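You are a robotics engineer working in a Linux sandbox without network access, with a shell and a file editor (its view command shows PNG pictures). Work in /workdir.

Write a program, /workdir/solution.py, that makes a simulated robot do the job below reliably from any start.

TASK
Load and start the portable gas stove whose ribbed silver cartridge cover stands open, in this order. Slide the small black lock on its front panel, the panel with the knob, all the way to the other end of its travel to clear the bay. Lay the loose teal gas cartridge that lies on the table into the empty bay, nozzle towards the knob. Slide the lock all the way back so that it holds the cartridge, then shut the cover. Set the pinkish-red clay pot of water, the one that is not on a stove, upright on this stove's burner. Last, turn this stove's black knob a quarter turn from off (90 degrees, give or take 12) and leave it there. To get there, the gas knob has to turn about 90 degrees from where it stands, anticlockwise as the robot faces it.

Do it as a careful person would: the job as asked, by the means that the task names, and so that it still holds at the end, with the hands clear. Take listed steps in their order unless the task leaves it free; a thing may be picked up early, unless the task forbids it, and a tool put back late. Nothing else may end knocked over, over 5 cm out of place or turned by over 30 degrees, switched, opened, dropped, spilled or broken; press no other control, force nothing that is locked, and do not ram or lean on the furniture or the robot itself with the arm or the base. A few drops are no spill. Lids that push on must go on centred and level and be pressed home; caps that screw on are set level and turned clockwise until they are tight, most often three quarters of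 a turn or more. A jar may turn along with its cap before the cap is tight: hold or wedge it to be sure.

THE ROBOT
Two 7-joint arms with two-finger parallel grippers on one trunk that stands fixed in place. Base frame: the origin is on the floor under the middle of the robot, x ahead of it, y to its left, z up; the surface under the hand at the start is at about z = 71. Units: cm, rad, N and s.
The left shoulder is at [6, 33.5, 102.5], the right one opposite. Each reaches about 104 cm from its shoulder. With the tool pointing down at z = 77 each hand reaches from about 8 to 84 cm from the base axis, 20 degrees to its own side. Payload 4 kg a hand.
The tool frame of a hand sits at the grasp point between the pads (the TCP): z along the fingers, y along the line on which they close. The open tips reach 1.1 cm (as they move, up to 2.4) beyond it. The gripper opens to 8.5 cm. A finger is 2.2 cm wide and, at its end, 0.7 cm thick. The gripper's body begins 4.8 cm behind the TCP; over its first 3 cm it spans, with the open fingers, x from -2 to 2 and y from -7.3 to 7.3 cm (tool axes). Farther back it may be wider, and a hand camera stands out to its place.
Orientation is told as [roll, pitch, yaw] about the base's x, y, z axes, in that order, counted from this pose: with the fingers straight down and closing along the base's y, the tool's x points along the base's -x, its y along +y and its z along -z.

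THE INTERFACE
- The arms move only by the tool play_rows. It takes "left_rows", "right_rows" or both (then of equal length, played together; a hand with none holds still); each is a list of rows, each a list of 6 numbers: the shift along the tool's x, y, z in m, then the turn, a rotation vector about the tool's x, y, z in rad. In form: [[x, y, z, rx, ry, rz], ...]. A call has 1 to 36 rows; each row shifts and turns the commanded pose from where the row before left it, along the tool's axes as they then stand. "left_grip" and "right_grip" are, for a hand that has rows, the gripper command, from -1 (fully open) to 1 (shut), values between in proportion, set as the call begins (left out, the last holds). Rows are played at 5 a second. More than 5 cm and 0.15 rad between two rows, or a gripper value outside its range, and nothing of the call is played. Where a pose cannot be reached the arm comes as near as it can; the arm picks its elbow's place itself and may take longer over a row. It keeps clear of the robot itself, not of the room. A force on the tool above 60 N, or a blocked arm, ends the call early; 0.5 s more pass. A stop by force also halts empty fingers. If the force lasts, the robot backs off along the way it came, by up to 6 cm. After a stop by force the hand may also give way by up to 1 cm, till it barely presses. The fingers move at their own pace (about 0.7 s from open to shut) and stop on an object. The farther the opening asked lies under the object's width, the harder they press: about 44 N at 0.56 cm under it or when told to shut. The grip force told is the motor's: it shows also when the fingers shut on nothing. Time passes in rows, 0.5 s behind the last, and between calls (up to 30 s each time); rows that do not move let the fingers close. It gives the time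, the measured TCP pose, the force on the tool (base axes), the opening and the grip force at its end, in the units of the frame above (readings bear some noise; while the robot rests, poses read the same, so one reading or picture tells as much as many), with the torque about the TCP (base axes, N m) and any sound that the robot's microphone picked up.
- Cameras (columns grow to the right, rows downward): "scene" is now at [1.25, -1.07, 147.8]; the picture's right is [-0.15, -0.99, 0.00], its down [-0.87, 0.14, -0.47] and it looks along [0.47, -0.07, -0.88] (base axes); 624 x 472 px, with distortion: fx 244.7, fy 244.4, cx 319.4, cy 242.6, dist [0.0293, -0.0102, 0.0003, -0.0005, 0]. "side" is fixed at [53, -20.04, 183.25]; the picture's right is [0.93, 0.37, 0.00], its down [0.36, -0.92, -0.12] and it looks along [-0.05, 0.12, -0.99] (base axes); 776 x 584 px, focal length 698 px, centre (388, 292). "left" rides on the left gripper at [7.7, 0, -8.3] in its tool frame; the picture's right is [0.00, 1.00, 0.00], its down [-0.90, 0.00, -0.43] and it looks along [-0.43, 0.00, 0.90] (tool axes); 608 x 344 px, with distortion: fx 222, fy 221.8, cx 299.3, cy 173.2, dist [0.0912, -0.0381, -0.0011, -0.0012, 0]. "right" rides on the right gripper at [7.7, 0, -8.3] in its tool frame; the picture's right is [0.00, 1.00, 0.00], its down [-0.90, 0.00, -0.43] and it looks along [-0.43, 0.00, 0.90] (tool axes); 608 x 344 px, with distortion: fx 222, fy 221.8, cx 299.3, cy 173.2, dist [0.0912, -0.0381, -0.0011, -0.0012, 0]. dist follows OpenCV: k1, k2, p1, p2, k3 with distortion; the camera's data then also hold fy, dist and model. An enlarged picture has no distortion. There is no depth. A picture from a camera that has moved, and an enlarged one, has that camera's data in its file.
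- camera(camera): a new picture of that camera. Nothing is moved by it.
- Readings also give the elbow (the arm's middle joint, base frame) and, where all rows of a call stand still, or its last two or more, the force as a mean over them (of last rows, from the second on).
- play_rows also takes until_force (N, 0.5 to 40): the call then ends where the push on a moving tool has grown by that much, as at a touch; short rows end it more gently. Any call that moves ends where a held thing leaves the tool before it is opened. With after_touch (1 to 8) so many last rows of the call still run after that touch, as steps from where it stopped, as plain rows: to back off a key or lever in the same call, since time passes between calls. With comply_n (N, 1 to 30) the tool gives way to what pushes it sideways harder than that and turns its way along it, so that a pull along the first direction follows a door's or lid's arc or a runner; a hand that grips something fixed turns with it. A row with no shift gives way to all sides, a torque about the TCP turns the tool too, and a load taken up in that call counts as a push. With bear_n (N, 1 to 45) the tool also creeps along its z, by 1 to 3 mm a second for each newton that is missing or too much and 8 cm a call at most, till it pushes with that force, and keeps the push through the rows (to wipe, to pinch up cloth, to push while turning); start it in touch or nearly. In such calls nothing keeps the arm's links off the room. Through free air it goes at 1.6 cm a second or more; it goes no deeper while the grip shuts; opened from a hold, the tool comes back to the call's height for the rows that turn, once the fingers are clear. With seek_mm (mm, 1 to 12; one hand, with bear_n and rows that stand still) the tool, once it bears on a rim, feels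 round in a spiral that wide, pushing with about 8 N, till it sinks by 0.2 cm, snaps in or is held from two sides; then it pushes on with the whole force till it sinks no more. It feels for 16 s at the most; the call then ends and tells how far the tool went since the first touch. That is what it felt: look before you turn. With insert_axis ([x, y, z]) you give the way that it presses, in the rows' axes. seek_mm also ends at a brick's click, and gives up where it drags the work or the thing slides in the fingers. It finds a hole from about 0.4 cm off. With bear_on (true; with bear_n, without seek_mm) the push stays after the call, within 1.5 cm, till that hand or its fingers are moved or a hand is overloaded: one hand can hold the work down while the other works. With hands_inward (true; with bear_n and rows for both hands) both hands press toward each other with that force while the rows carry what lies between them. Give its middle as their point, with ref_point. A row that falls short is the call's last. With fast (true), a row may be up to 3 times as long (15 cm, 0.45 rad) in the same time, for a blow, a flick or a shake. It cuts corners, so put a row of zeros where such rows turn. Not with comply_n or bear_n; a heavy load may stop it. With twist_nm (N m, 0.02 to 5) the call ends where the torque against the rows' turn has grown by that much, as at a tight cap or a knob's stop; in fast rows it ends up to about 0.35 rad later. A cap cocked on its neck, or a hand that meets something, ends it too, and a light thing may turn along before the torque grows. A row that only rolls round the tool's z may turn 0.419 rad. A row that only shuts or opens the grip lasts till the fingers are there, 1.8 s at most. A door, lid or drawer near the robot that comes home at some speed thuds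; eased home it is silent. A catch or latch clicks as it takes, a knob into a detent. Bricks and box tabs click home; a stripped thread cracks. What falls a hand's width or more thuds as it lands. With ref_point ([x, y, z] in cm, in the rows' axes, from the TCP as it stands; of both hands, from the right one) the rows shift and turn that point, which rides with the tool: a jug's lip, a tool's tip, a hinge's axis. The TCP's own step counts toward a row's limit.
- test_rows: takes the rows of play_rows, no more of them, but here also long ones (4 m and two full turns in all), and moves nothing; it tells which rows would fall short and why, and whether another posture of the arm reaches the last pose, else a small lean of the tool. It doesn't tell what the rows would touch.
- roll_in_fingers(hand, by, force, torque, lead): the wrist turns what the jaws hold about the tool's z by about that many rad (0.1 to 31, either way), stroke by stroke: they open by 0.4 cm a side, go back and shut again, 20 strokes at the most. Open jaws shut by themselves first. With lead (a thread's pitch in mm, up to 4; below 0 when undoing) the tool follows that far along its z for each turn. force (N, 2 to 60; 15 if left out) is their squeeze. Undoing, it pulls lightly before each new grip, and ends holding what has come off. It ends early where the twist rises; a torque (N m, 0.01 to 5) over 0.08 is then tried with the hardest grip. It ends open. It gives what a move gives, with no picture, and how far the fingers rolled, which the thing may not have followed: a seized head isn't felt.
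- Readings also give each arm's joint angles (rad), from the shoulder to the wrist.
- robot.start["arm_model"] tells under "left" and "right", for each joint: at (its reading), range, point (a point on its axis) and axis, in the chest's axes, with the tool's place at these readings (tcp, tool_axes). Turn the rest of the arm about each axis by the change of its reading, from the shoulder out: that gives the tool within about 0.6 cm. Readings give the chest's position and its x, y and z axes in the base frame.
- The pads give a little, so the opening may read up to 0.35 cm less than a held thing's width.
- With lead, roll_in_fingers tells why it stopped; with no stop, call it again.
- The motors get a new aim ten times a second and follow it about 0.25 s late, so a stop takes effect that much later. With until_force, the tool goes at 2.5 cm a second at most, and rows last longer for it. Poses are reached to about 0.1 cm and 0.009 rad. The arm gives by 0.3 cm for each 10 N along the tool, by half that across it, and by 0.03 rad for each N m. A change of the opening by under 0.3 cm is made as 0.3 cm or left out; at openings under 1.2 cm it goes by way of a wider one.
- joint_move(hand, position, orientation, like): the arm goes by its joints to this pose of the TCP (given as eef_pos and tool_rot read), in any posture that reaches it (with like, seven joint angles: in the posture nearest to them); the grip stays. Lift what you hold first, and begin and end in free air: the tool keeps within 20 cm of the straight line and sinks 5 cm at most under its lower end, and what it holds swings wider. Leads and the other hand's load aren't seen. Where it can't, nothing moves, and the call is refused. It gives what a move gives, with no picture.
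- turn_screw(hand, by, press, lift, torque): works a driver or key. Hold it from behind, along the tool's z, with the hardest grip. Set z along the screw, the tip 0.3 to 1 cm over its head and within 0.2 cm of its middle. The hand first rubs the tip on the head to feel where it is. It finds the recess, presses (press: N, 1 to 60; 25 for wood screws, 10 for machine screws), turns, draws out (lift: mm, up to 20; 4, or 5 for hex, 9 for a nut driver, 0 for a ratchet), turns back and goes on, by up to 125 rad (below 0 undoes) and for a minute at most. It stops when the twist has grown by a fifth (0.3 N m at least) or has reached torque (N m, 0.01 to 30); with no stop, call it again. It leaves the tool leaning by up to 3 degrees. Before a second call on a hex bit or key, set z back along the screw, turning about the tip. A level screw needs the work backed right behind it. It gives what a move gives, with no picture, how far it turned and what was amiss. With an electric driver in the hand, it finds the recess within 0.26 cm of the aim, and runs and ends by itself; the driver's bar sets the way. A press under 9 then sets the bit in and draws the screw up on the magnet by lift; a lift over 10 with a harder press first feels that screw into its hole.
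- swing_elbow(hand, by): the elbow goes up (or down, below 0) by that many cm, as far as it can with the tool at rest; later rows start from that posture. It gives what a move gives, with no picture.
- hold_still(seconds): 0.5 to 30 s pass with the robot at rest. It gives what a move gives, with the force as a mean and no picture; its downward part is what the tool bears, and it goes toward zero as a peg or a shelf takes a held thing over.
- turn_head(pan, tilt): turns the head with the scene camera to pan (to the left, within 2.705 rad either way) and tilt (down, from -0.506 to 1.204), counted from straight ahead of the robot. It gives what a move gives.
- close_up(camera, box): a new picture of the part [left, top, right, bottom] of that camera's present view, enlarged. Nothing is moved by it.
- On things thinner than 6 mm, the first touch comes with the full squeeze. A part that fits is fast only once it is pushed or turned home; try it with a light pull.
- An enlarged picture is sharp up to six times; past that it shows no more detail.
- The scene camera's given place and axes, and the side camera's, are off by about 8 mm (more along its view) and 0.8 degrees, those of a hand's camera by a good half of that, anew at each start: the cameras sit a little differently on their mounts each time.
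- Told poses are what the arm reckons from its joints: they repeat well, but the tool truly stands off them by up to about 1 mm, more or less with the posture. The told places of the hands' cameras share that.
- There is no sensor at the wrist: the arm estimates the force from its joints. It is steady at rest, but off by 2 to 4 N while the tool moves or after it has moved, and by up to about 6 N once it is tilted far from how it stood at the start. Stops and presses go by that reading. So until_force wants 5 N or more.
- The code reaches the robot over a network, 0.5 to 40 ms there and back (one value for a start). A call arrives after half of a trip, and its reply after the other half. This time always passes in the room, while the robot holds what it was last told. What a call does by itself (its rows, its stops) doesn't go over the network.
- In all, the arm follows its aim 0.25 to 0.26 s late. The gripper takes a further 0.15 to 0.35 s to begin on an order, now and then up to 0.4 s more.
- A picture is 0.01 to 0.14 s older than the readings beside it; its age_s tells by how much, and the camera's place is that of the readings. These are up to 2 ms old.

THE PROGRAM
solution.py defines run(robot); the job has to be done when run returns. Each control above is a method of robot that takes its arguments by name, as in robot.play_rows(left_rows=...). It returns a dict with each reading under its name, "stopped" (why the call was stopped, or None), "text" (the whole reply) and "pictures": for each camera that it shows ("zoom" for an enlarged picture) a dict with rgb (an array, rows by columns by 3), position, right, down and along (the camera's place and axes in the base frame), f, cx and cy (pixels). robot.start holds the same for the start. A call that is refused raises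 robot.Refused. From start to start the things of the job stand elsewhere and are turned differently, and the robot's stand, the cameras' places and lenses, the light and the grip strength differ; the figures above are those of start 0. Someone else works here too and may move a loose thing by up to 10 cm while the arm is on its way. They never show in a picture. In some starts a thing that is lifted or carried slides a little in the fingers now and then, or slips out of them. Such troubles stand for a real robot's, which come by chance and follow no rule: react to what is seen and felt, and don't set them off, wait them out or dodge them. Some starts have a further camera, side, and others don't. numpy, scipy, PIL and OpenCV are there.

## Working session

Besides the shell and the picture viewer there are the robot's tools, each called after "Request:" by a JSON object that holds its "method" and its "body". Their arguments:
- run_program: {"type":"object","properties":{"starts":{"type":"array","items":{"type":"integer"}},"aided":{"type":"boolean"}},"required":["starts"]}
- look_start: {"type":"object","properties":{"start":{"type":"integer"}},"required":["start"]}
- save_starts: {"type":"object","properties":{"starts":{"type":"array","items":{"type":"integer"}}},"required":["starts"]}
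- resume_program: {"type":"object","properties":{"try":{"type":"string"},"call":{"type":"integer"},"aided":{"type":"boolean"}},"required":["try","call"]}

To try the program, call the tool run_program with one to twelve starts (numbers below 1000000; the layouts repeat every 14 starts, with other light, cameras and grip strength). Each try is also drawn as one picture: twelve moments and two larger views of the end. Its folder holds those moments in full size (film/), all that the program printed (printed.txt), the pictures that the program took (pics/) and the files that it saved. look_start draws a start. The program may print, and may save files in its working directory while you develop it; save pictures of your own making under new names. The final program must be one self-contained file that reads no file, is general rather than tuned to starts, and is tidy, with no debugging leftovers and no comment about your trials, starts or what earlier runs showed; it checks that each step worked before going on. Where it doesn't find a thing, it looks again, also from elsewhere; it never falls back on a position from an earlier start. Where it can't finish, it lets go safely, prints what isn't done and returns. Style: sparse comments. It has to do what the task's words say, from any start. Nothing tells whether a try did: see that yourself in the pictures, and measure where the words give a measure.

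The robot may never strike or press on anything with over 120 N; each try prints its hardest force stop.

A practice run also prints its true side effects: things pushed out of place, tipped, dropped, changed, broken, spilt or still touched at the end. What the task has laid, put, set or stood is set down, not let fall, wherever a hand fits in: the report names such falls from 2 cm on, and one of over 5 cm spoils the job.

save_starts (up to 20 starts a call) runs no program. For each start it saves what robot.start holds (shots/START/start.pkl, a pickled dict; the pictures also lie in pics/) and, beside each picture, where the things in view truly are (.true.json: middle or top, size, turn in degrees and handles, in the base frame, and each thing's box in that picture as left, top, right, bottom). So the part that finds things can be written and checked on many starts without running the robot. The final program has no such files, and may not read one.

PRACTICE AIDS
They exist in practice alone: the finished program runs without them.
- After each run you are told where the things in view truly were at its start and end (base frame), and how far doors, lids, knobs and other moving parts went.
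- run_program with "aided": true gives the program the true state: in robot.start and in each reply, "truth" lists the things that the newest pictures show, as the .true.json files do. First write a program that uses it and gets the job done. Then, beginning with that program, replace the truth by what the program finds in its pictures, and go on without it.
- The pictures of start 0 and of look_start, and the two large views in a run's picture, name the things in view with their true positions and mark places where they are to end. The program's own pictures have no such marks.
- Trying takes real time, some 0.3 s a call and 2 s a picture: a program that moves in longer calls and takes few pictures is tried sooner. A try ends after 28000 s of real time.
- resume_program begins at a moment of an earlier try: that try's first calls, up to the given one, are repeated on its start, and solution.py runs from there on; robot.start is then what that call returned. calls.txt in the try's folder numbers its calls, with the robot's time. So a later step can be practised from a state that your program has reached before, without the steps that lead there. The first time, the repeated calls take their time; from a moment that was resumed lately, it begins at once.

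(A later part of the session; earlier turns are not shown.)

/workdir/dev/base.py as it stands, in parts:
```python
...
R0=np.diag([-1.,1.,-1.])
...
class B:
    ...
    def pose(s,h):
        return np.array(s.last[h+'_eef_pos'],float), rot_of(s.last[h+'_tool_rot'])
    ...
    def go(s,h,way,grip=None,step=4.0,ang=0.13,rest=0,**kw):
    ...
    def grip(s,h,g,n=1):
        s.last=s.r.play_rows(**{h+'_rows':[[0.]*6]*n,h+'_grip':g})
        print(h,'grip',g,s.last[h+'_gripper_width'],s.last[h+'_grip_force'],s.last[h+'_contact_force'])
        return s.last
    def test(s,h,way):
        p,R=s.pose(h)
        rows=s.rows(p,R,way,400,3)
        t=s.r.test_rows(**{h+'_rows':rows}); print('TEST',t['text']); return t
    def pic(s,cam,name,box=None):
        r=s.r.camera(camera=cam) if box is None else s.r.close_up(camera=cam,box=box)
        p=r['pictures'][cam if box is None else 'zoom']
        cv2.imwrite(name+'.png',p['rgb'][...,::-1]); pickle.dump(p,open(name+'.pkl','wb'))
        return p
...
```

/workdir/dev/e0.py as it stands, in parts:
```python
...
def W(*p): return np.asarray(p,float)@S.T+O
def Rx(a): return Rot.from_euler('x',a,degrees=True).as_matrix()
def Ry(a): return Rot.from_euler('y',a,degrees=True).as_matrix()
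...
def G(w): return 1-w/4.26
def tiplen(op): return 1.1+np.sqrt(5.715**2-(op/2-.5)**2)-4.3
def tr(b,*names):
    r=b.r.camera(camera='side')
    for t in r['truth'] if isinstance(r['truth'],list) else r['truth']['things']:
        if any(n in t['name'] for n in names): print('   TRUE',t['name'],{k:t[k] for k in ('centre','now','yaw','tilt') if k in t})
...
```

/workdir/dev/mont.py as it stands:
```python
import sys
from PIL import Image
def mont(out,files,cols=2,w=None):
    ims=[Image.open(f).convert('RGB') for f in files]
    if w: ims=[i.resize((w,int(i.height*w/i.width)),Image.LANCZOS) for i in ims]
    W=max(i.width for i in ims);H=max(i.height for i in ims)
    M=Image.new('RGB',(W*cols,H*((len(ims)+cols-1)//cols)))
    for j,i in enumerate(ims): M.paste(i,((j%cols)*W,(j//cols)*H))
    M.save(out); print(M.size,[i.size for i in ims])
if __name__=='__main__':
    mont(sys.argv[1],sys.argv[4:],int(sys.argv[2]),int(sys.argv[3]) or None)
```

```bash
cd /workdir/runs; d=$(ls -d */ | tail -1); echo $d; sed 's/ q \[[^]]*\]//' $d/printed.txt | grep -v "gas stove {'centre': \[49.0, 16.4" | head -70; cd $d; python3 ../../dev/mont.py /tmp/a.png 3 608 g0.png g1.png g2.png k0.png k1.png k2.png s2.png s3.png
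```

```text
007_start0/
right t 117.1 at [ 78.07 -26.39  84.24] err [0.08 0.04 0.01] 0.007 F [0.1, 0.0, -0.2] M [-0.08, -0.12, -0.07] w 4.01 0.1 stop None
right t 120.8 at [ 78.66 -24.8   76.43] err [0.1  0.06 0.03] 0.007 F [0.2, -0.2, -1.7] M [0.0, -0.08, 0.09] w 4.01 0.1 stop None
right grip 1 0.6 43.5 [0.8, -1.7, -1.1]
   TRUE clay pot {'centre': [81.6, -16.5, 74.6], 'yaw': -174.0, 'tilt': 0}
   TRUE pot lid {'centre': [118.0, -27.0, 73.5], 'yaw': -90.0, 'tilt': 0}
right t 124.3 at [ 78.6  -24.83  77.24] err [ 0.04  0.03 -0.16] 0.011 F [0.2, 1.5, -7.2] M [-0.36, 0.06, -0.06] w 0.6 43.5 stop None
   TRUE clay pot {'centre': [81.5, -16.5, 74.9], 'yaw': -174.0, 'tilt': 3}
   TRUE pot lid {'centre': [118.0, -27.0, 73.5], 'yaw': -90.0, 'tilt': 0}
right t 127.0 at [ 78.64 -24.85  78.54] err [0.08 0.01 0.14] 0.003 F [-0.1, 0.7, -8.0] M [-0.75, 0.07, -0.11] w 0.6 43.6 stop None
   TRUE clay pot {'centre': [81.5, -16.4, 76.0], 'yaw': -174.0, 'tilt': 3}
   TRUE pot lid {'centre': [118.0, -27.0, 73.5], 'yaw': -90.0, 'tilt': 0}
right t 128.7 at [ 78.67 -24.87  80.5 ] err [ 0.11 -0.01  0.1 ] 0.003 F [0.4, 1.2, -9.0] M [-0.77, 0.25, 0.0] w 0.6 42.8 stop None
   TRUE clay pot {'centre': [81.6, -16.4, 78.0], 'yaw': -174.0, 'tilt': 3}
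   TRUE pot lid {'centre': [118.0, -27.0, 73.5], 'yaw': -90.0, 'tilt': 0}
right t 132.8 at [ 78.51 -24.85  93.47] err [-0.05  0.01  0.07] 0.004 F [0.8, 1.1, -6.5] M [-0.95, 0.13, -0.08] w 0.6 42.8 stop None
   TRUE clay pot {'centre': [81.4, -16.4, 90.9], 'yaw': -174.0, 'tilt': 3}
   TRUE pot lid {'centre': [118.0, -27.0, 73.5], 'yaw': -90.0, 'tilt': 0}
right t 140.4 at [45.56 12.91 93.62] err [-0.1   0.07  0.22] 0.004 F [-0.6, 1.5, -7.4] M [-0.87, -0.04, -0.18] w 0.6 43.4 stop None
   TRUE clay pot {'centre': [48.5, 21.4, 91.1], 'yaw': -174.0, 'tilt': 3}
right t 143.8 at [45.52 12.86 88.58] err [-0.14  0.02  0.28] 0.003 F [0.1, 0.6, -5.8] M [-0.82, 0.22, 0.13] w 0.6 43.2 stop None
   TRUE clay pot {'centre': [48.4, 21.3, 86.1], 'yaw': -174.0, 'tilt': 3}
right t 145.4 at [45.57 12.88 87.51] err [-0.09  0.04  0.21] 0.003 F [-1.1, 0.5, -6.6] M [-0.8, -0.07, 0.08] w 0.6 43.1 stop None
   TRUE clay pot {'centre': [48.5, 21.4, 85.0], 'yaw': -174.0, 'tilt': 3}
right t 146.8 at [45.57 12.83 87.11] err [-0.09 -0.01  0.31] 0.008 F [0.1, -0.1, -6.2] M [-0.53, 0.12, -0.05] w 0.6 42.8 stop None
   TRUE clay pot {'centre': [48.5, 21.3, 84.7], 'yaw': -174.0, 'tilt': 2}
right t 148.1 at [45.59 12.95 86.75] err [-0.07  0.11  0.45] 0.025 F [-0.3, -0.8, -1.4] M [-0.04, -0.27, 0.02] w 0.6 42.3 stop None
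   TRUE clay pot {'centre': [48.5, 21.5, 84.5], 'yaw': -174.0, 'tilt': 1}
right t 149.5 at [45.58 12.93 86.6 ] err [-0.08  0.09  0.6 ] 0.026 F [-2.4, -1.5, 1.6] M [-0.08, -0.52, 0.03] w 0.6 43.1 stop None
   TRUE clay pot {'centre': [48.5, 21.5, 84.5], 'yaw': -174.0, 'tilt': 0}
right grip 0.06103286384976525 4.01 0.0 [-0.2, 1.1, -0.7]
   TRUE clay pot {'centre': [48.5, 21.5, 84.4], 'yaw': -174.0, 'tilt': 0}
right t 156.6 at [30.05  2.5  91.11] err [-0.06  0.02  0.11] 0.005 F [1.6, -1.9, -0.1] M [0.36, 0.07, -0.09] w 4.01 0.1 stop None
   TRUE clay pot {'centre': [48.5, 21.5, 84.4], 'yaw': -174.0, 'tilt': 0}
right grip 1 0.0 35.3 [1.6, -1.9, -0.1]
right t 160.9 at [31.05 -1.61 84.35] err [-2.58 -1.49  4.86] 0.076 F [0.7, 0.9, 1.2] M [-0.32, 0.25, 0.04] w 0.0 35.4 stop None
right t 162.7 at [31.02 -0.77 84.36] err [-2.54 -1.45  4.87] 0.076 F [0.6, 0.9, -0.2] M [-0.32, -0.09, -0.08] w 0.0 35.5 stop None
   TRUE gas knob {'centre': [35.9, 3.0, 76.1], 'now': 0.0}
right t 164.4 at [30.98 -0.14 84.52] err [-2.53 -1.47  4.79] 0.079 F [1.5, 0.8, 0.5] M [-0.3, 0.2, -0.03] w 0.0 35.9 stop None
   TRUE gas knob {'centre': [35.9, 3.0, 76.1], 'now': 0.0}
right t 166.2 at [30.89  0.53 84.65] err [-2.57 -1.47  4.83] 0.074 F [0.3, 0.7, 0.3] M [-0.2, 0.0, -0.03] w 0.0 35.3 stop None
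   TRUE gas knob {'centre': [35.9, 3.0, 76.1], 'now': 0.0}
right t 168.0 at [30.84  1.18 84.61] err [-2.57 -1.48  4.83] 0.072 F [0.9, 0.7, 1.1] M [-0.15, 0.17, -0.13] w 0.0 35.4 stop None
   TRUE gas knob {'centre': [35.9, 3.0, 76.1], 'now': 0.0}
right t 170.2 at [30.77  1.75 84.41] err [-2.59 -1.52  4.82] 0.074 F [1.2, 0.4, 1.8] M [-0.09, 0.28, -0.21] w 0.0 35.2 stop None
   TRUE gas knob {'centre': [35.9, 3.0, 76.1], 'now': 0.0}
right t 172.2 at [30.76  2.18 84.12] err [-2.57 -1.46  4.72] 0.071 F [0.6, -0.6, 0.1] M [0.09, 0.01, -0.06] w 0.0 35.2 stop None
   TRUE gas knob {'centre': [35.9, 3.0, 76.1], 'now': 0.0}
right t 174.2 at [30.68  2.45 83.83] err [-2.62 -1.52  4.66] 0.074 F [2.2, 0.3, 1.2] M [-0.03, 0.29, -0.13] w 0.0 35.6 stop None
   TRUE gas knob {'centre': [35.9, 3.0, 76.1], 'now': 0.0}
right t 175.6 at [30.64  2.77 83.57] err [-2.64 -1.48  4.68] 0.077 F [0.9, -0.3, -0.2] M [0.16, -0.03, -0.06] w 0.0 34.9 stop None
   TRUE gas knob {'centre': [35.9, 3.0, 76.1], 'now': 0.0}
right t 178.2 at [27.51  3.99 92.11] err [-2.19 -1.14  4.86] 0.076 F [-0.2, 0.2, -0.6] M [-0.11, -0.13, -0.25] w 0.0 35.5 stop None
right grip -1 8.52 0.0 [0.0, 0.1, -0.6]
   TRUE gas knob {'centre': [35.9, 3.0, 76.1], 'now': 0.0}
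(1824, 1374) [(608, 344), (608, 344), (608, 344), (608, 344), (608, 344), (608, 344), (608, 458), (608, 458)]
```

View /tmp/a.png

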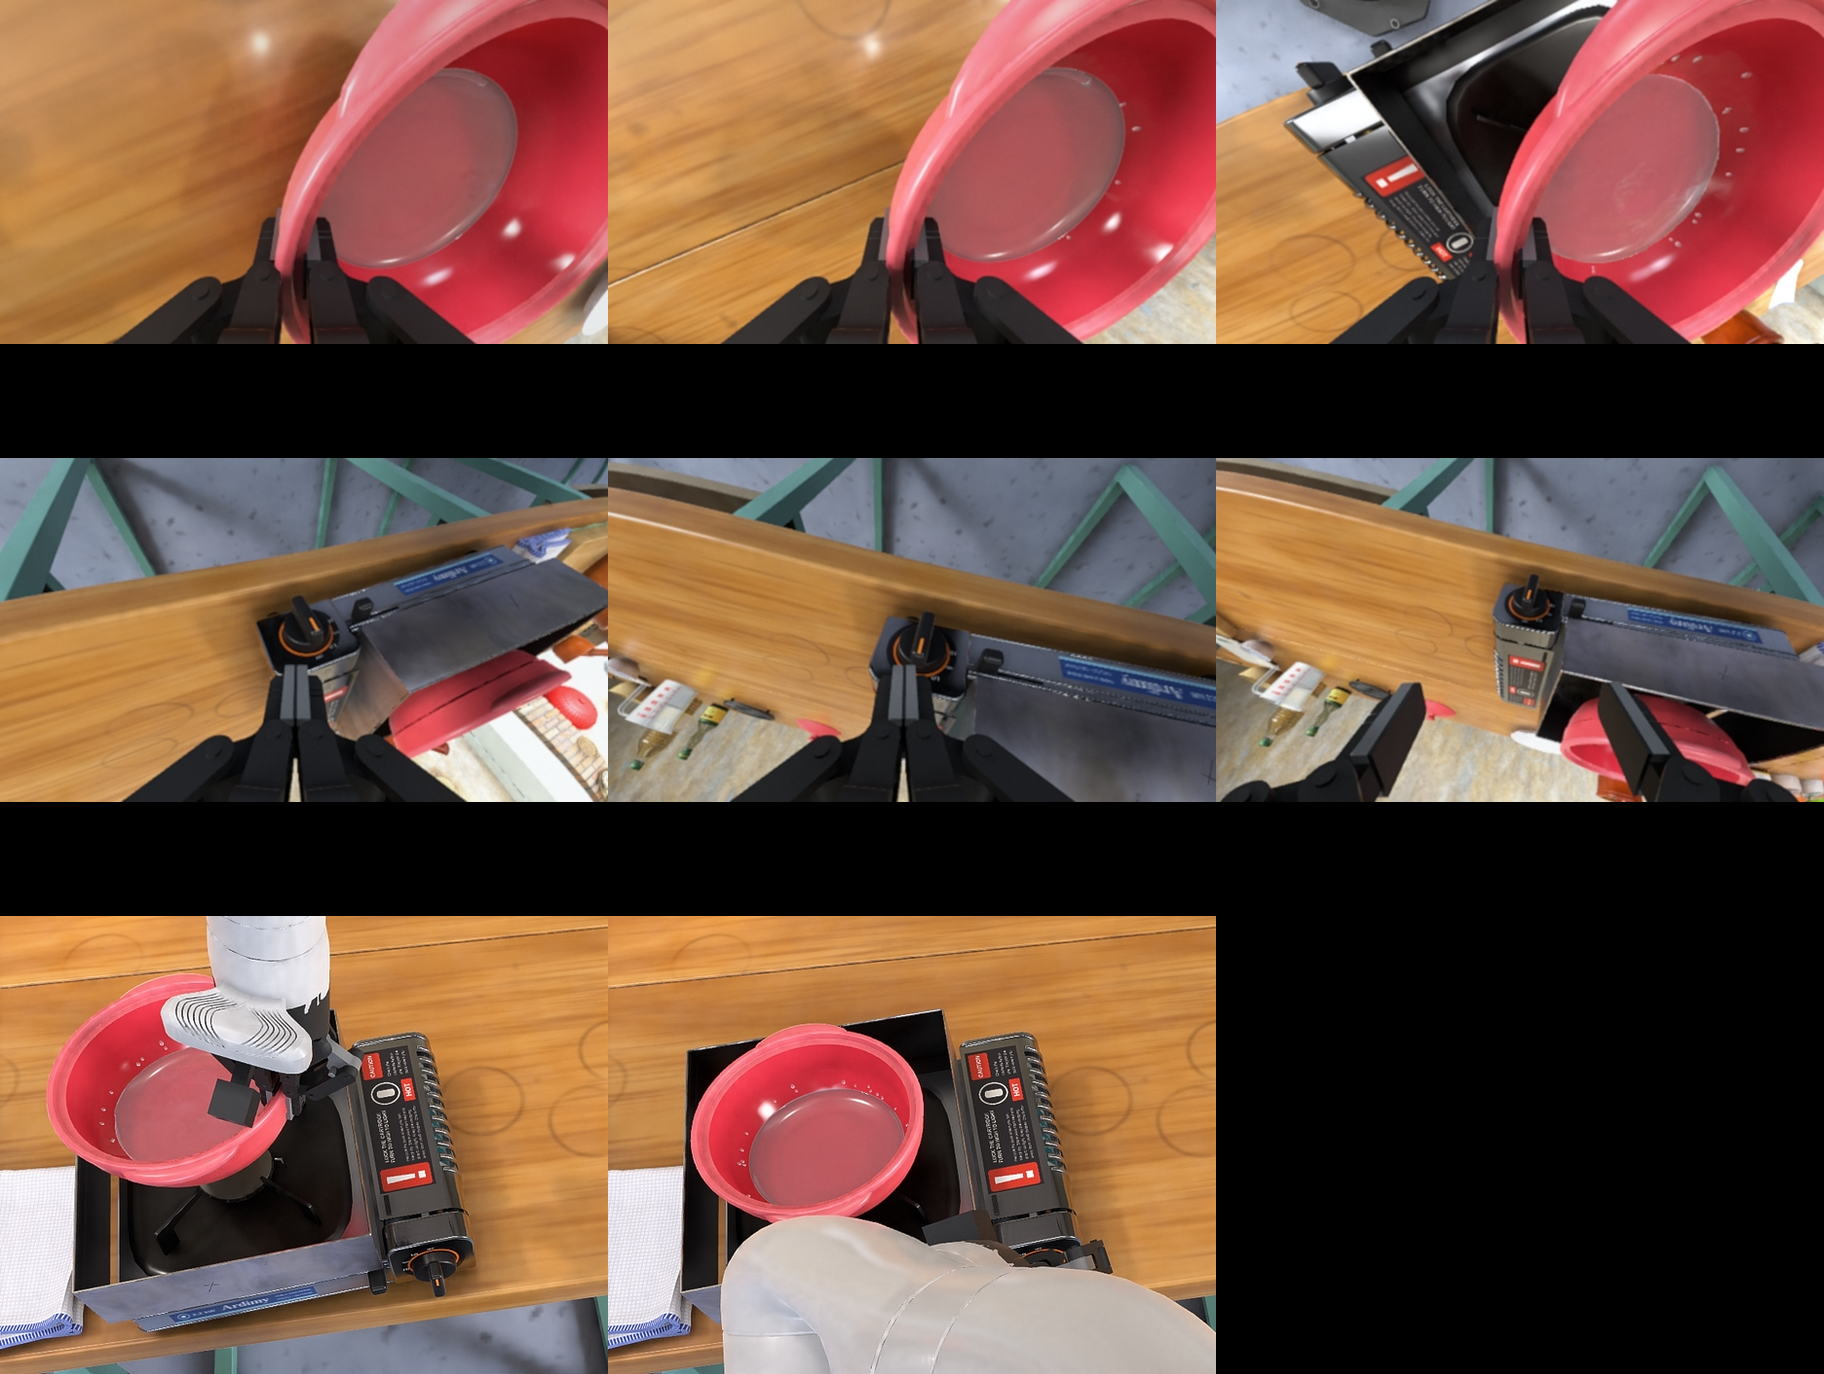

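```bash
cd /workdir; grep -n "" runs/007_start0/calls.txt | sed -n '124,134p'; cat > dev/e4.py <<'EOF'
def run(robot):
    b=B(robot)
    print(robot.start['right_eef_pos'], robot.start['right_gripper_width'])
    t=b.test('right',[(np.array([110,0,80.]),R0)]); print({k:v for k,v in t.items()})
    b.grip('right',1,4)
    def kp(a,roll,gap=0.6):
        R=S@Rx(roll)@Ry(-15)@R0
        q=Rx(-a)@[0,-gap,1.7]
        tip=W(-15.6,q[1],5.13+q[2])
        return tip-R[:,2]*2.4-R[:,1]*0.65,R
    p,R=kp(0,5,1.5)
    b.go('right',[(p-R[:,2]*5,R),(p,R)],step=2)
    b.pic('right','k0')
    for a in (0,10,20,30,45,60,70,80,85,90):
        b.go('right',[kp(a,5)],step=.2,rest=2)
        tr(b,'knob','gas stove')
    b.pic('right','k1')
    p,R=kp(90,5,3)
    b.go('right',[(p,R)],step=1);tr(b,'knob','gas stove')
    R=S@Ry(-15)@R0
    b.go('right',[(W(-15.6,0,5.73+1)-R[:,2]*tiplen(2.5),R)],grip=G(2.5),rest=3)
    b.go('right',[(W(-15.6,0,5.73-.5)-R[:,2]*tiplen(2.5),R)],step=.1,until_force=6); print(b.last['text'])
    tr(b,'knob','gas stove')
    b.pic('right','k3')
    b.go('right',[(W(-18,0,14),R)],step=1)
    b.grip('right',-1,4)
    b.pic('right','k2');tr(b,'knob','gas stove')
    b.go('right',[(W(-22,0,25),R),(np.array([40,-30,100]),R0)])
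    b.pic('scene','s3',[170,150,330,285])
    b.go('right',[(np.array([60,-30,125]),R0)]);print(b.last['text'])
    b.cmd['right']=b.pose('right')
    p,R=b.pose('right')
    b.go('right',[(p-[10,0,10],R)])
EOF
cat dev/base.py dev/e0.py dev/e4.py > solution.py
```

```text
124:124 152.5 s play_rows
125:125 152.6 s camera
126:126 156.6 s play_rows
127:127 156.7 s camera
128:128 158.6 s play_rows
129:129 160.9 s play_rows
130:130 160.9 s camera
131:131 162.7 s play_rows
132:132 162.7 s camera
133:133 164.4 s play_rows
134:134 164.4 s camera
```

Request:
{"method": "resume_program", "body": {"try": "runs/007_start0", "call": 127, "aided": true}}

```text
start 0: the program ran to its end; ended at 191 s after 39 calls; force stops 0; side effects: the machine was left at fault (leak stove); picture: runs/008_start0/film.png
truly, at the start (base frame, cm): cartridge lock middle [43.9, 6.1, 78.2], slid to 4.2 (shut 0.0, open 4.2); gas cartridge middle [52.8, -17.0, 74.2], turned -90.0 degrees; first stove cartridge bay top [51.1, 4.2, 72.9], turned -86.0 degrees; cartridge cover middle [51.8, -4.2, 77.3], turned to 100.0 degrees (shut 0.0, open 100.0); clay pot middle [81.6, -16.5, 74.5], turned -175.0 degrees; first stove burner top [48.7, 21.2, 80.9], turned -86.0 degrees; gas knob middle [36.0, 2.9, 76.1], turned to 0.0 degrees (shut 0.0, open 100.0); wind guard middle [48.7, 21.2, 80.9], turned -86.0 degrees; gas stove middle [49.0, 16.4, 76.0], turned -86.0 degrees; folded hand towel middle [46.1, 43.1, 72.2], its own corners [[36.7, 48.3, 71.3], [36.6, 47.5, 71.9], [35.7, 46.6, 72.4], [37.3, 48.3, 73.0]], 27% lying open
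truly, at the end (base frame, cm): cartridge lock middle [43.8, 6.1, 78.2], slid to 4.2 (shut 0.0, open 4.2); gas cartridge middle [50.9, 4.0, 76.2], turned -84.0 degrees; cartridge cover middle [51.2, 2.8, 78.9], turned to -0.0 degrees (shut 0.0, open 100.0); clay pot middle [48.6, 21.5, 84.4], turned -174.0 degrees; first stove burner top [48.7, 21.2, 80.9], turned -86.0 degrees; gas knob middle [35.9, 3.0, 76.1], turned to 79.8 degrees (shut 0.0, open 100.0); wooden pestle middle [48.1, 67.2, 85.1], turned -100.0 degrees; folded hand towel middle [46.1, 43.1, 72.2], its own corners [[36.7, 48.3, 71.3], [36.6, 47.5, 71.9], [35.7, 46.6, 72.4], [37.3, 48.3, 73.0]], 27% lying open; wind guard middle [48.7, 21.2, 80.9], turned -86.0 degrees; wooden mortar middle [46.7, 70.4, 79.4], turned -50.0 degrees
truly, parts that move: cartridge lock slides from 0 (shut) to 42 (open) mm: 42 at the start, 42 to 42 on the way, 42 at the end; cartridge cover turns from 0 (shut) to 100 (open) degrees: 100 at the start, -0 to 100 on the way, -0 at the end; gas knob turns from 0 (shut) to 100 (open) degrees: 0 at the start, 0 to 79.8 on the way, 79.8 at the end
_gripper_width: 2.47
right_grip_force: 0.0
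right_joint angles: [1.251, 0.637, 0.274, 2.0, 0.152, 0.377, 2.042]
right_elbow: [14.5, -9.29, 136.19]
right joints allow a turn about the tool's z of: [2.618, -1.92]
chest position: [0.0, -0.0, 102.46]
chest axes: [[1.0, 0.0, 0.0], [0.0, 1.0, 0.0], [0.0, 0.0, 1.0]]
head pan, tilt: [-0.155, 1.08]
stopped in row 11 (right hand): the force on the tool changed by as much as was asked; the commanded pose now lies on the row's line, as far along as the tool got
   TRUE gas knob {'centre': [35.9, 3.0, 76.1], 'now': 79.8}
   TRUE gas stove {'centre': [49.0, 16.4, 76.0], 'yaw': -86.0, 'tilt': 0}
right t 181.2 at [32.15  2.6  85.01] err [ 0.05 -0.04  0.01] 0.006 F [1.5, 0.0, -0.2] M [-0.02, 0.21, -0.19] w 2.47 0.1 q [1.276, 0.497, 0.262, 1.983, 0.171, 0.536, 2.026] stop None
right grip -1 8.52 0.0 [1.4, -0.3, -0.1]
   TRUE gas knob {'centre': [35.9, 3.0, 76.1], 'now': 79.8}
   TRUE gas stove {'centre': [49.0, 16.4, 76.0], 'yaw': -86.0, 'tilt': 0}
right t 186.8 at [ 40.05 -30.03  99.92] err [ 0.05 -0.03 -0.08] 0.007 F [1.0, 1.5, 0.2] M [-0.19, 0.05, -0.1] w 8.52 0.1 q [0.077, 0.138, -0.003, 1.868, -0.003, 1.138, 3.065] stop None
right t 189.2 at [ 57.19 -29.95 120.98] err [-2.81  0.05 -4.02] 0.006 F [0.1, -1.3, -1.0] M [0.17, -0.01, -0.12] w 8.52 0.0 q [0.04, 0.595, -0.052, 0.494, 0.03, 2.056, 3.075] stop None
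clock: 189.2
left_eef_pos: [35.01, 45.02, 112.03]
left_tool_rot: [0.001, 0.0, 0.0]
left_contact_force: [-0.3, 0.6, -2.4]
left_moment: [-0.21, 0.08, -0.14]
left_gripper_width: 8.52
left_grip_force: 0.0
left_joint angles: [-1.599, 0.454, -1.777, 1.595, 0.445, 1.639, 2.974]
left_elbow: [4.2, 50.79, 140.61]
right_eef_pos: [57.19, -29.95, 120.98]
right_tool_rot: [0.002, 0.004, 0.004]
right_contact_force: [0.1, -1.3, -1.0]
right_moment: [0.17, -0.01, -0.12]
right_gripper_width: 8.52
right_grip_force: 0.0
right_joint angles: [0.04, 0.595, -0.052, 0.494, 0.03, 2.056, 3.075]
right_elbow: [29.6, -32.59, 137.31]
right hand out of reach, approached as far as the arm can: row 8 (row 8: joint 6, 7 at its end (1 is at the shoulder); short by 1.3 cm and 0.0 rad)
right joints allow a turn about the tool's z of: [6.283, 0.0]
chest position: [0.0, -0.0, 102.46]
chest axes: [[1.0, 0.0, 0.0], [0.0, 1.0, 0.0], [0.0, 0.0, 1.0]]
head pan, tilt: [-0.155, 1.08]
right t 191.3 at [ 47.28 -29.91 110.98] err [0.09 0.04 0.  ] 0.002 F [-0.5, -0.8, -0.6] M [0.13, -0.17, -0.08] w 8.52 0.0 q [-0.157, 0.26, -0.311, 1.365, 0.077, 1.531, 2.998] stop None
```

```bash
cd /workdir/runs; d=$(ls -d */ | tail -1); echo $d; cat $d/printed.txt | grep -v "gas stove {'centre': \[49.0, 16.4" | grep -v "^left_\|^chest\|^head" | head -70; cd $d; python3 ../../dev/mont.py /tmp/a.png 3 608 k0.png k1.png k3.png k2.png s3.png
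```

```text
008_start0/
[30.0, 2.48, 91.18] 4.01
TEST right hand would fall short: row 1 (row 1: joint 4 at its end (1 is at the shoulder); short by 40.6 cm and 0.0 rad; no clear posture reaches the last pose from here)
{'stopped': None, 'text': 'right hand would fall short: row 1 (row 1: joint 4 at its end (1 is at the shoulder); short by 40.6 cm and 0.0 rad; no clear posture reaches the last pose from here)', 'right hand would fall short': 'row 1 (row 1: joint 4 at its end (1 is at the shoulder); short by 40.6 cm and 0.0 rad; no clear posture reaches the last pose from here)', 'truth': [{'name': 'cartridge lock', 'centre': [43.8, 6.1, 78.2], 'handles': [[35.3, 8.5, 76.5]], 'moves': 'slides', 'axis': [0.08, -1.0, 0.0], 'now': 4.2, 'shut_open': [0.0, 4.2]}, {'name': 'gas cartridge', 'centre': [50.9, 4.0, 76.2], 'size': [6.4, 6.4, 20.3], 'yaw': -84.0, 'tilt': 90, 'foot_top_z': [72.0, 80.4]}, {'name': 'cartridge cover', 'centre': [51.2, 2.8, 78.9], 'handles': [[51.2, 0.8, 79.6]], 'moves': 'turns', 'axis': [1.0, 0.08, 0.0], 'pivot': [50.3, -0.1, 75.2], 'now': -0.0, 'shut_open': [0.0, 100.0]}, {'name': 'clay pot', 'centre': [48.6, 21.5, 84.4], 'size': [22.3, 19.2, 7.1], 'yaw': -174.0, 'tilt': 0, 'foot_top_z': [80.9, 88.0]}, {'name': 'first stove burner', 'top': [48.7, 21.2, 80.9], 'size': [14.0, 14.0], 'yaw': -86.0}, {'name': 'gas knob', 'centre': [35.9, 3.0, 76.1], 'handles': [[35.0, 2.9, 76.1]], 'moves': 'turns', 'axis': [-1.0, -0.08, 0.0], 'pivot': [37.0, 3.1, 76.1], 'now': 0.0, 'shut_open': [0.0, 100.0]}, {'name': 'wind guard', 'centre': [48.7, 21.2, 80.9], 'size': [25.0, 26.6, 6.9], 'yaw': -86.0, 'tilt': 0, 'foot_top_z': [77.4, 84.4]}, {'name': 'gas stove', 'centre': [49.0, 16.4, 76.0], 'size': [33.2, 25.7, 9.9], 'yaw': -86.0, 'tilt': 0, 'foot_top_z': [71.0, 80.9]}, {'name':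 'wooden pestle', 'centre': [48.1, 67.2, 85.1], 'size': [4.6, 4.5, 22.4], 'yaw': -100.0, 'tilt': 49, 'foot_top_z': [75.5, 94.7]}, {'name': 'folded hand towel', 'centre': [46.1, 43.1, 72.2], 'corners': [[55.1, 38.2, 72.2], [55.9, 47.9, 72.1], [36.7, 48.3, 71.3], [36.8, 38.3, 71.3]], 'top_z': 74.5, 'own_corners': [[36.7, 48.3, 71.3], [36.6, 47.5, 71.9], [35.7, 46.6, 72.4], [37.3, 48.3, 73.0]], 'lies_open': 0.27}, {'name': 'wooden mortar', 'centre': [46.7, 70.4, 79.4], 'size': [15.6, 15.2, 10.3], 'yaw': -50.0, 'tilt': 0, 'foot_top_z': [74.3, 84.6]}], 'pictures': {}}
right grip 1 0.0 35.2 [1.0, 0.1, -0.1]
right t 159.7 at [34.04  0.45 79.99] err [-0.02  0.01 -0.09] 0.004 F [1.0, -1.2, 1.2] M [0.09, 0.19, 0.0] w 0.0 35.2 q [1.138, 0.569, 0.218, 2.122, 0.145, 0.234, 2.105] stop None
right t 161.7 at [33.96  1.26 80.1 ] err [-0.03 -0.08  0.02] 0.004 F [1.0, -4.8, 3.4] M [0.27, 0.06, -0.04] w 0.0 35.6 q [1.152, 0.574, 0.22, 2.101, 0.143, 0.251, 2.091] stop None
   TRUE gas knob {'centre': [35.9, 3.0, 76.1], 'now': 1.4}
right t 163.1 at [33.93  1.5  80.14] err [-0.04 -0.14 -0.02] 0.004 F [1.3, -4.6, 3.1] M [0.3, 0.08, -0.02] w 0.0 35.4 q [1.155, 0.576, 0.218, 2.094, 0.143, 0.258, 2.089] stop None
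   TRUE gas knob {'centre': [35.9, 3.0, 76.1], 'now': 2.3}
right t 164.5 at [33.9   1.97 80.19] err [-0.04  0.02  0.  ] 0.003 F [0.9, -2.4, 1.5] M [0.17, -0.13, -0.1] w 0.0 35.2 q [1.162, 0.579, 0.218, 2.084, 0.141, 0.264, 2.084] stop None
   TRUE gas knob {'centre': [35.9, 3.0, 76.1], 'now': 15.5}
right t 165.8 at [33.87  2.26 80.15] err [-0.05 -0.   -0.  ] 0.003 F [0.0, -2.6, 2.2] M [0.06, -0.18, 0.01] w 0.0 35.5 q [1.164, 0.583, 0.216, 2.077, 0.141, 0.269, 2.08] stop None
   TRUE gas knob {'centre': [35.9, 3.0, 76.1], 'now': 23.2}
right t 167.4 at [33.82  2.71 79.96] err [-0.06  0.   -0.05] 0.003 F [0.9, -1.4, 1.8] M [0.01, 0.01, -0.02] w 0.0 35.1 q [1.171, 0.592, 0.216, 2.066, 0.14, 0.272, 2.073] stop None
   TRUE gas knob {'centre': [35.9, 3.0, 76.1], 'now': 39.8}
right t 169.0 at [33.76  3.1  79.7 ] err [-0.09 -0.   -0.05] 0.003 F [0.9, -1.1, 0.4] M [0.01, 0.04, -0.07] w 0.0 35.2 q [1.189, 0.604, 0.232, 2.058, 0.108, 0.271, 2.096] stop None
   TRUE gas knob {'centre': [35.9, 3.0, 76.1], 'now': 57.3}
right t 170.3 at [33.8   3.33 79.5 ] err [-0.04  0.01 -0.03] 0.002 F [1.4, -0.9, 2.5] M [0.0, 0.07, -0.09] w 0.0 35.1 q [1.19, 0.611, 0.23, 2.053, 0.108, 0.267, 2.093] stop None
   TRUE gas knob {'centre': [35.9, 3.0, 76.1], 'now': 67.2}
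right t 171.7 at [33.77  3.47 79.32] err [-0.05 -0.03  0.05] 0.002 F [1.5, -0.7, 3.0] M [-0.03, 0.08, -0.07] w 0.0 35.1 q [1.192, 0.616, 0.23, 2.051, 0.108, 0.265, 2.091] stop None
   TRUE gas knob {'centre': [35.9, 3.0, 76.1], 'now': 75.6}
right t 172.9 at [33.77  3.5  79.29] err [-0.05 -0.07  0.16] 0.003 F [0.8, -3.0, 6.0] M [-0.07, 0.08, -0.06] w 0.0 35.5 q [1.194, 0.618, 0.232, 2.049, 0.108, 0.267, 2.089] stop None
   TRUE gas knob {'centre': [35.9, 3.0, 76.1], 'now': 77.1}
right t 174.1 at [33.79  3.51 79.23] err [-0.02 -0.12  0.25] 0.003 F [0.6, -3.6, 9.7] M [-0.03, 0.12, -0.08] w 0.0 35.2 q [1.194, 0.62, 0.232, 2.049, 0.108, 0.265, 2.087] stop None
   TRUE gas knob {'centre': [35.9, 3.0, 76.1], 'now': 79.7}
right t 175.3 at [33.72  3.61 81.31] err [-0.09 -0.02 -0.07] 0.003 F [-0.1, 0.2, -1.6] M [0.07, -0.19, -0.23] w 0.0 34.9 q [1.194, 0.571, 0.227, 2.033, 0.119, 0.328, 2.086] stop None
   TRUE gas knob {'centre': [35.9, 3.0, 76.1], 'now': 79.7}
right t 176.7 at [33.83  2.72 80.06] err [-0.03 -0.06 -0.05] 0.003 F [-0.4, 0.2, 0.6] M [-0.07, 0.02, 0.01] w 2.47 0.0 q [1.251, 0.62, 0.278, 1.997, 0.148, 0.394, 2.051] stop None
right t 179.4 at [33.8   2.78 79.34] err [-0.06  0.    0.73] 0.003 F [0.7, -0.8, 2.3] M [-0.1, 0.06, -0.07] w 2.47 0.0 q [1.251, 0.637, 0.274, 2.0, 0.152, 0.377, 2.042] stop stopped in row 11 (right hand): the force on the tool changed by as much as was asked; the commanded pose now lies on the row's line, as far along as the tool got
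clock: 179.4
right_eef_pos: [33.8, 2.78, 79.34]
right_tool_rot: [-0.002, -0.264, 0.078]
right_contact_force: [0.7, -0.8, 2.3]
right_moment: [-0.1, 0.06, -0.07]
right_gripper_width: 2.47
right_grip_force: 0.0
right_joint angles: [1.251, 0.637, 0.274, 2.0, 0.152, 0.377, 2.042]
right_elbow: [14.5, -9.29, 136.19]
right joints allow a turn about the tool's z of: [2.618, -1.92]
stopped in row 11 (right hand): the force on the tool changed by as much as was asked; the commanded pose now lies on the row's line, as far along as the tool got
   TRUE gas knob {'centre': [35.9, 3.0, 76.1], 'now': 79.8}
right t 181.2 at [32.15  2.6  85.01] err [ 0.05 -0.04  0.01] 0.006 F [1.5, 0.0, -0.2] M [-0.02, 0.21, -0.19] w 2.47 0.1 q [1.276, 0.497, 0.262, 1.983, 0.171, 0.536, 2.026] stop None
right grip -1 8.52 0.0 [1.4, -0.3, -0.1]
   TRUE gas knob {'centre': [35.9, 3.0, 76.1], 'now': 79.8}
right t 186.8 at [ 40.05 -30.03  99.92] err [ 0.05 -0.03 -0.08] 0.007 F [1.0, 1.5, 0.2] M [-0.19, 0.05, -0.1] w 8.52 0.1 q [0.077, 0.138, -0.003, 1.868, -0.003, 1.138, 3.065] stop None
right t 189.2 at [ 57.19 -29.95 120.98] err [-2.81  0.05 -4.02] 0.006 F [0.1, -1.3, -1.0] M [0.17, -0.01, -0.12] w 8.52 0.0 q [0.04, 0.595, -0.052, 0.494, 0.03, 2.056, 3.075] stop None
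clock: 189.2
right_eef_pos: [57.19, -29.95, 120.98]
right_tool_rot: [0.002, 0.004, 0.004]
right_contact_force: [0.1, -1.3, -1.0]
right_moment: [0.17, -0.01, -0.12]
right_gripper_width: 8.52
right_grip_force: 0.0
right_joint angles: [0.04, 0.595, -0.052, 0.494, 0.03, 2.056, 3.075]
right_elbow: [29.6, -32.59, 137.31]
right hand out of reach, approached as far as the arm can: row 8 (row 8: joint 6, 7 at its end (1 is at the shoulder); short by 1.3 cm and 0.0 rad)
right joints allow a turn about the tool's z of: [6.283, 0.0]
right t 191.3 at [ 47.28 -29.91 110.98] err [0.09 0.04 0.  ] 0.002 F [-0.5, -0.8, -0.6] M [0.13, -0.17, -0.08] w 8.52 0.0 q [-0.157, 0.26, -0.311, 1.365, 0.077, 1.531, 2.998] stop None
(1824, 916) [(608, 344), (608, 344), (608, 344), (608, 344), (608, 458)]
```

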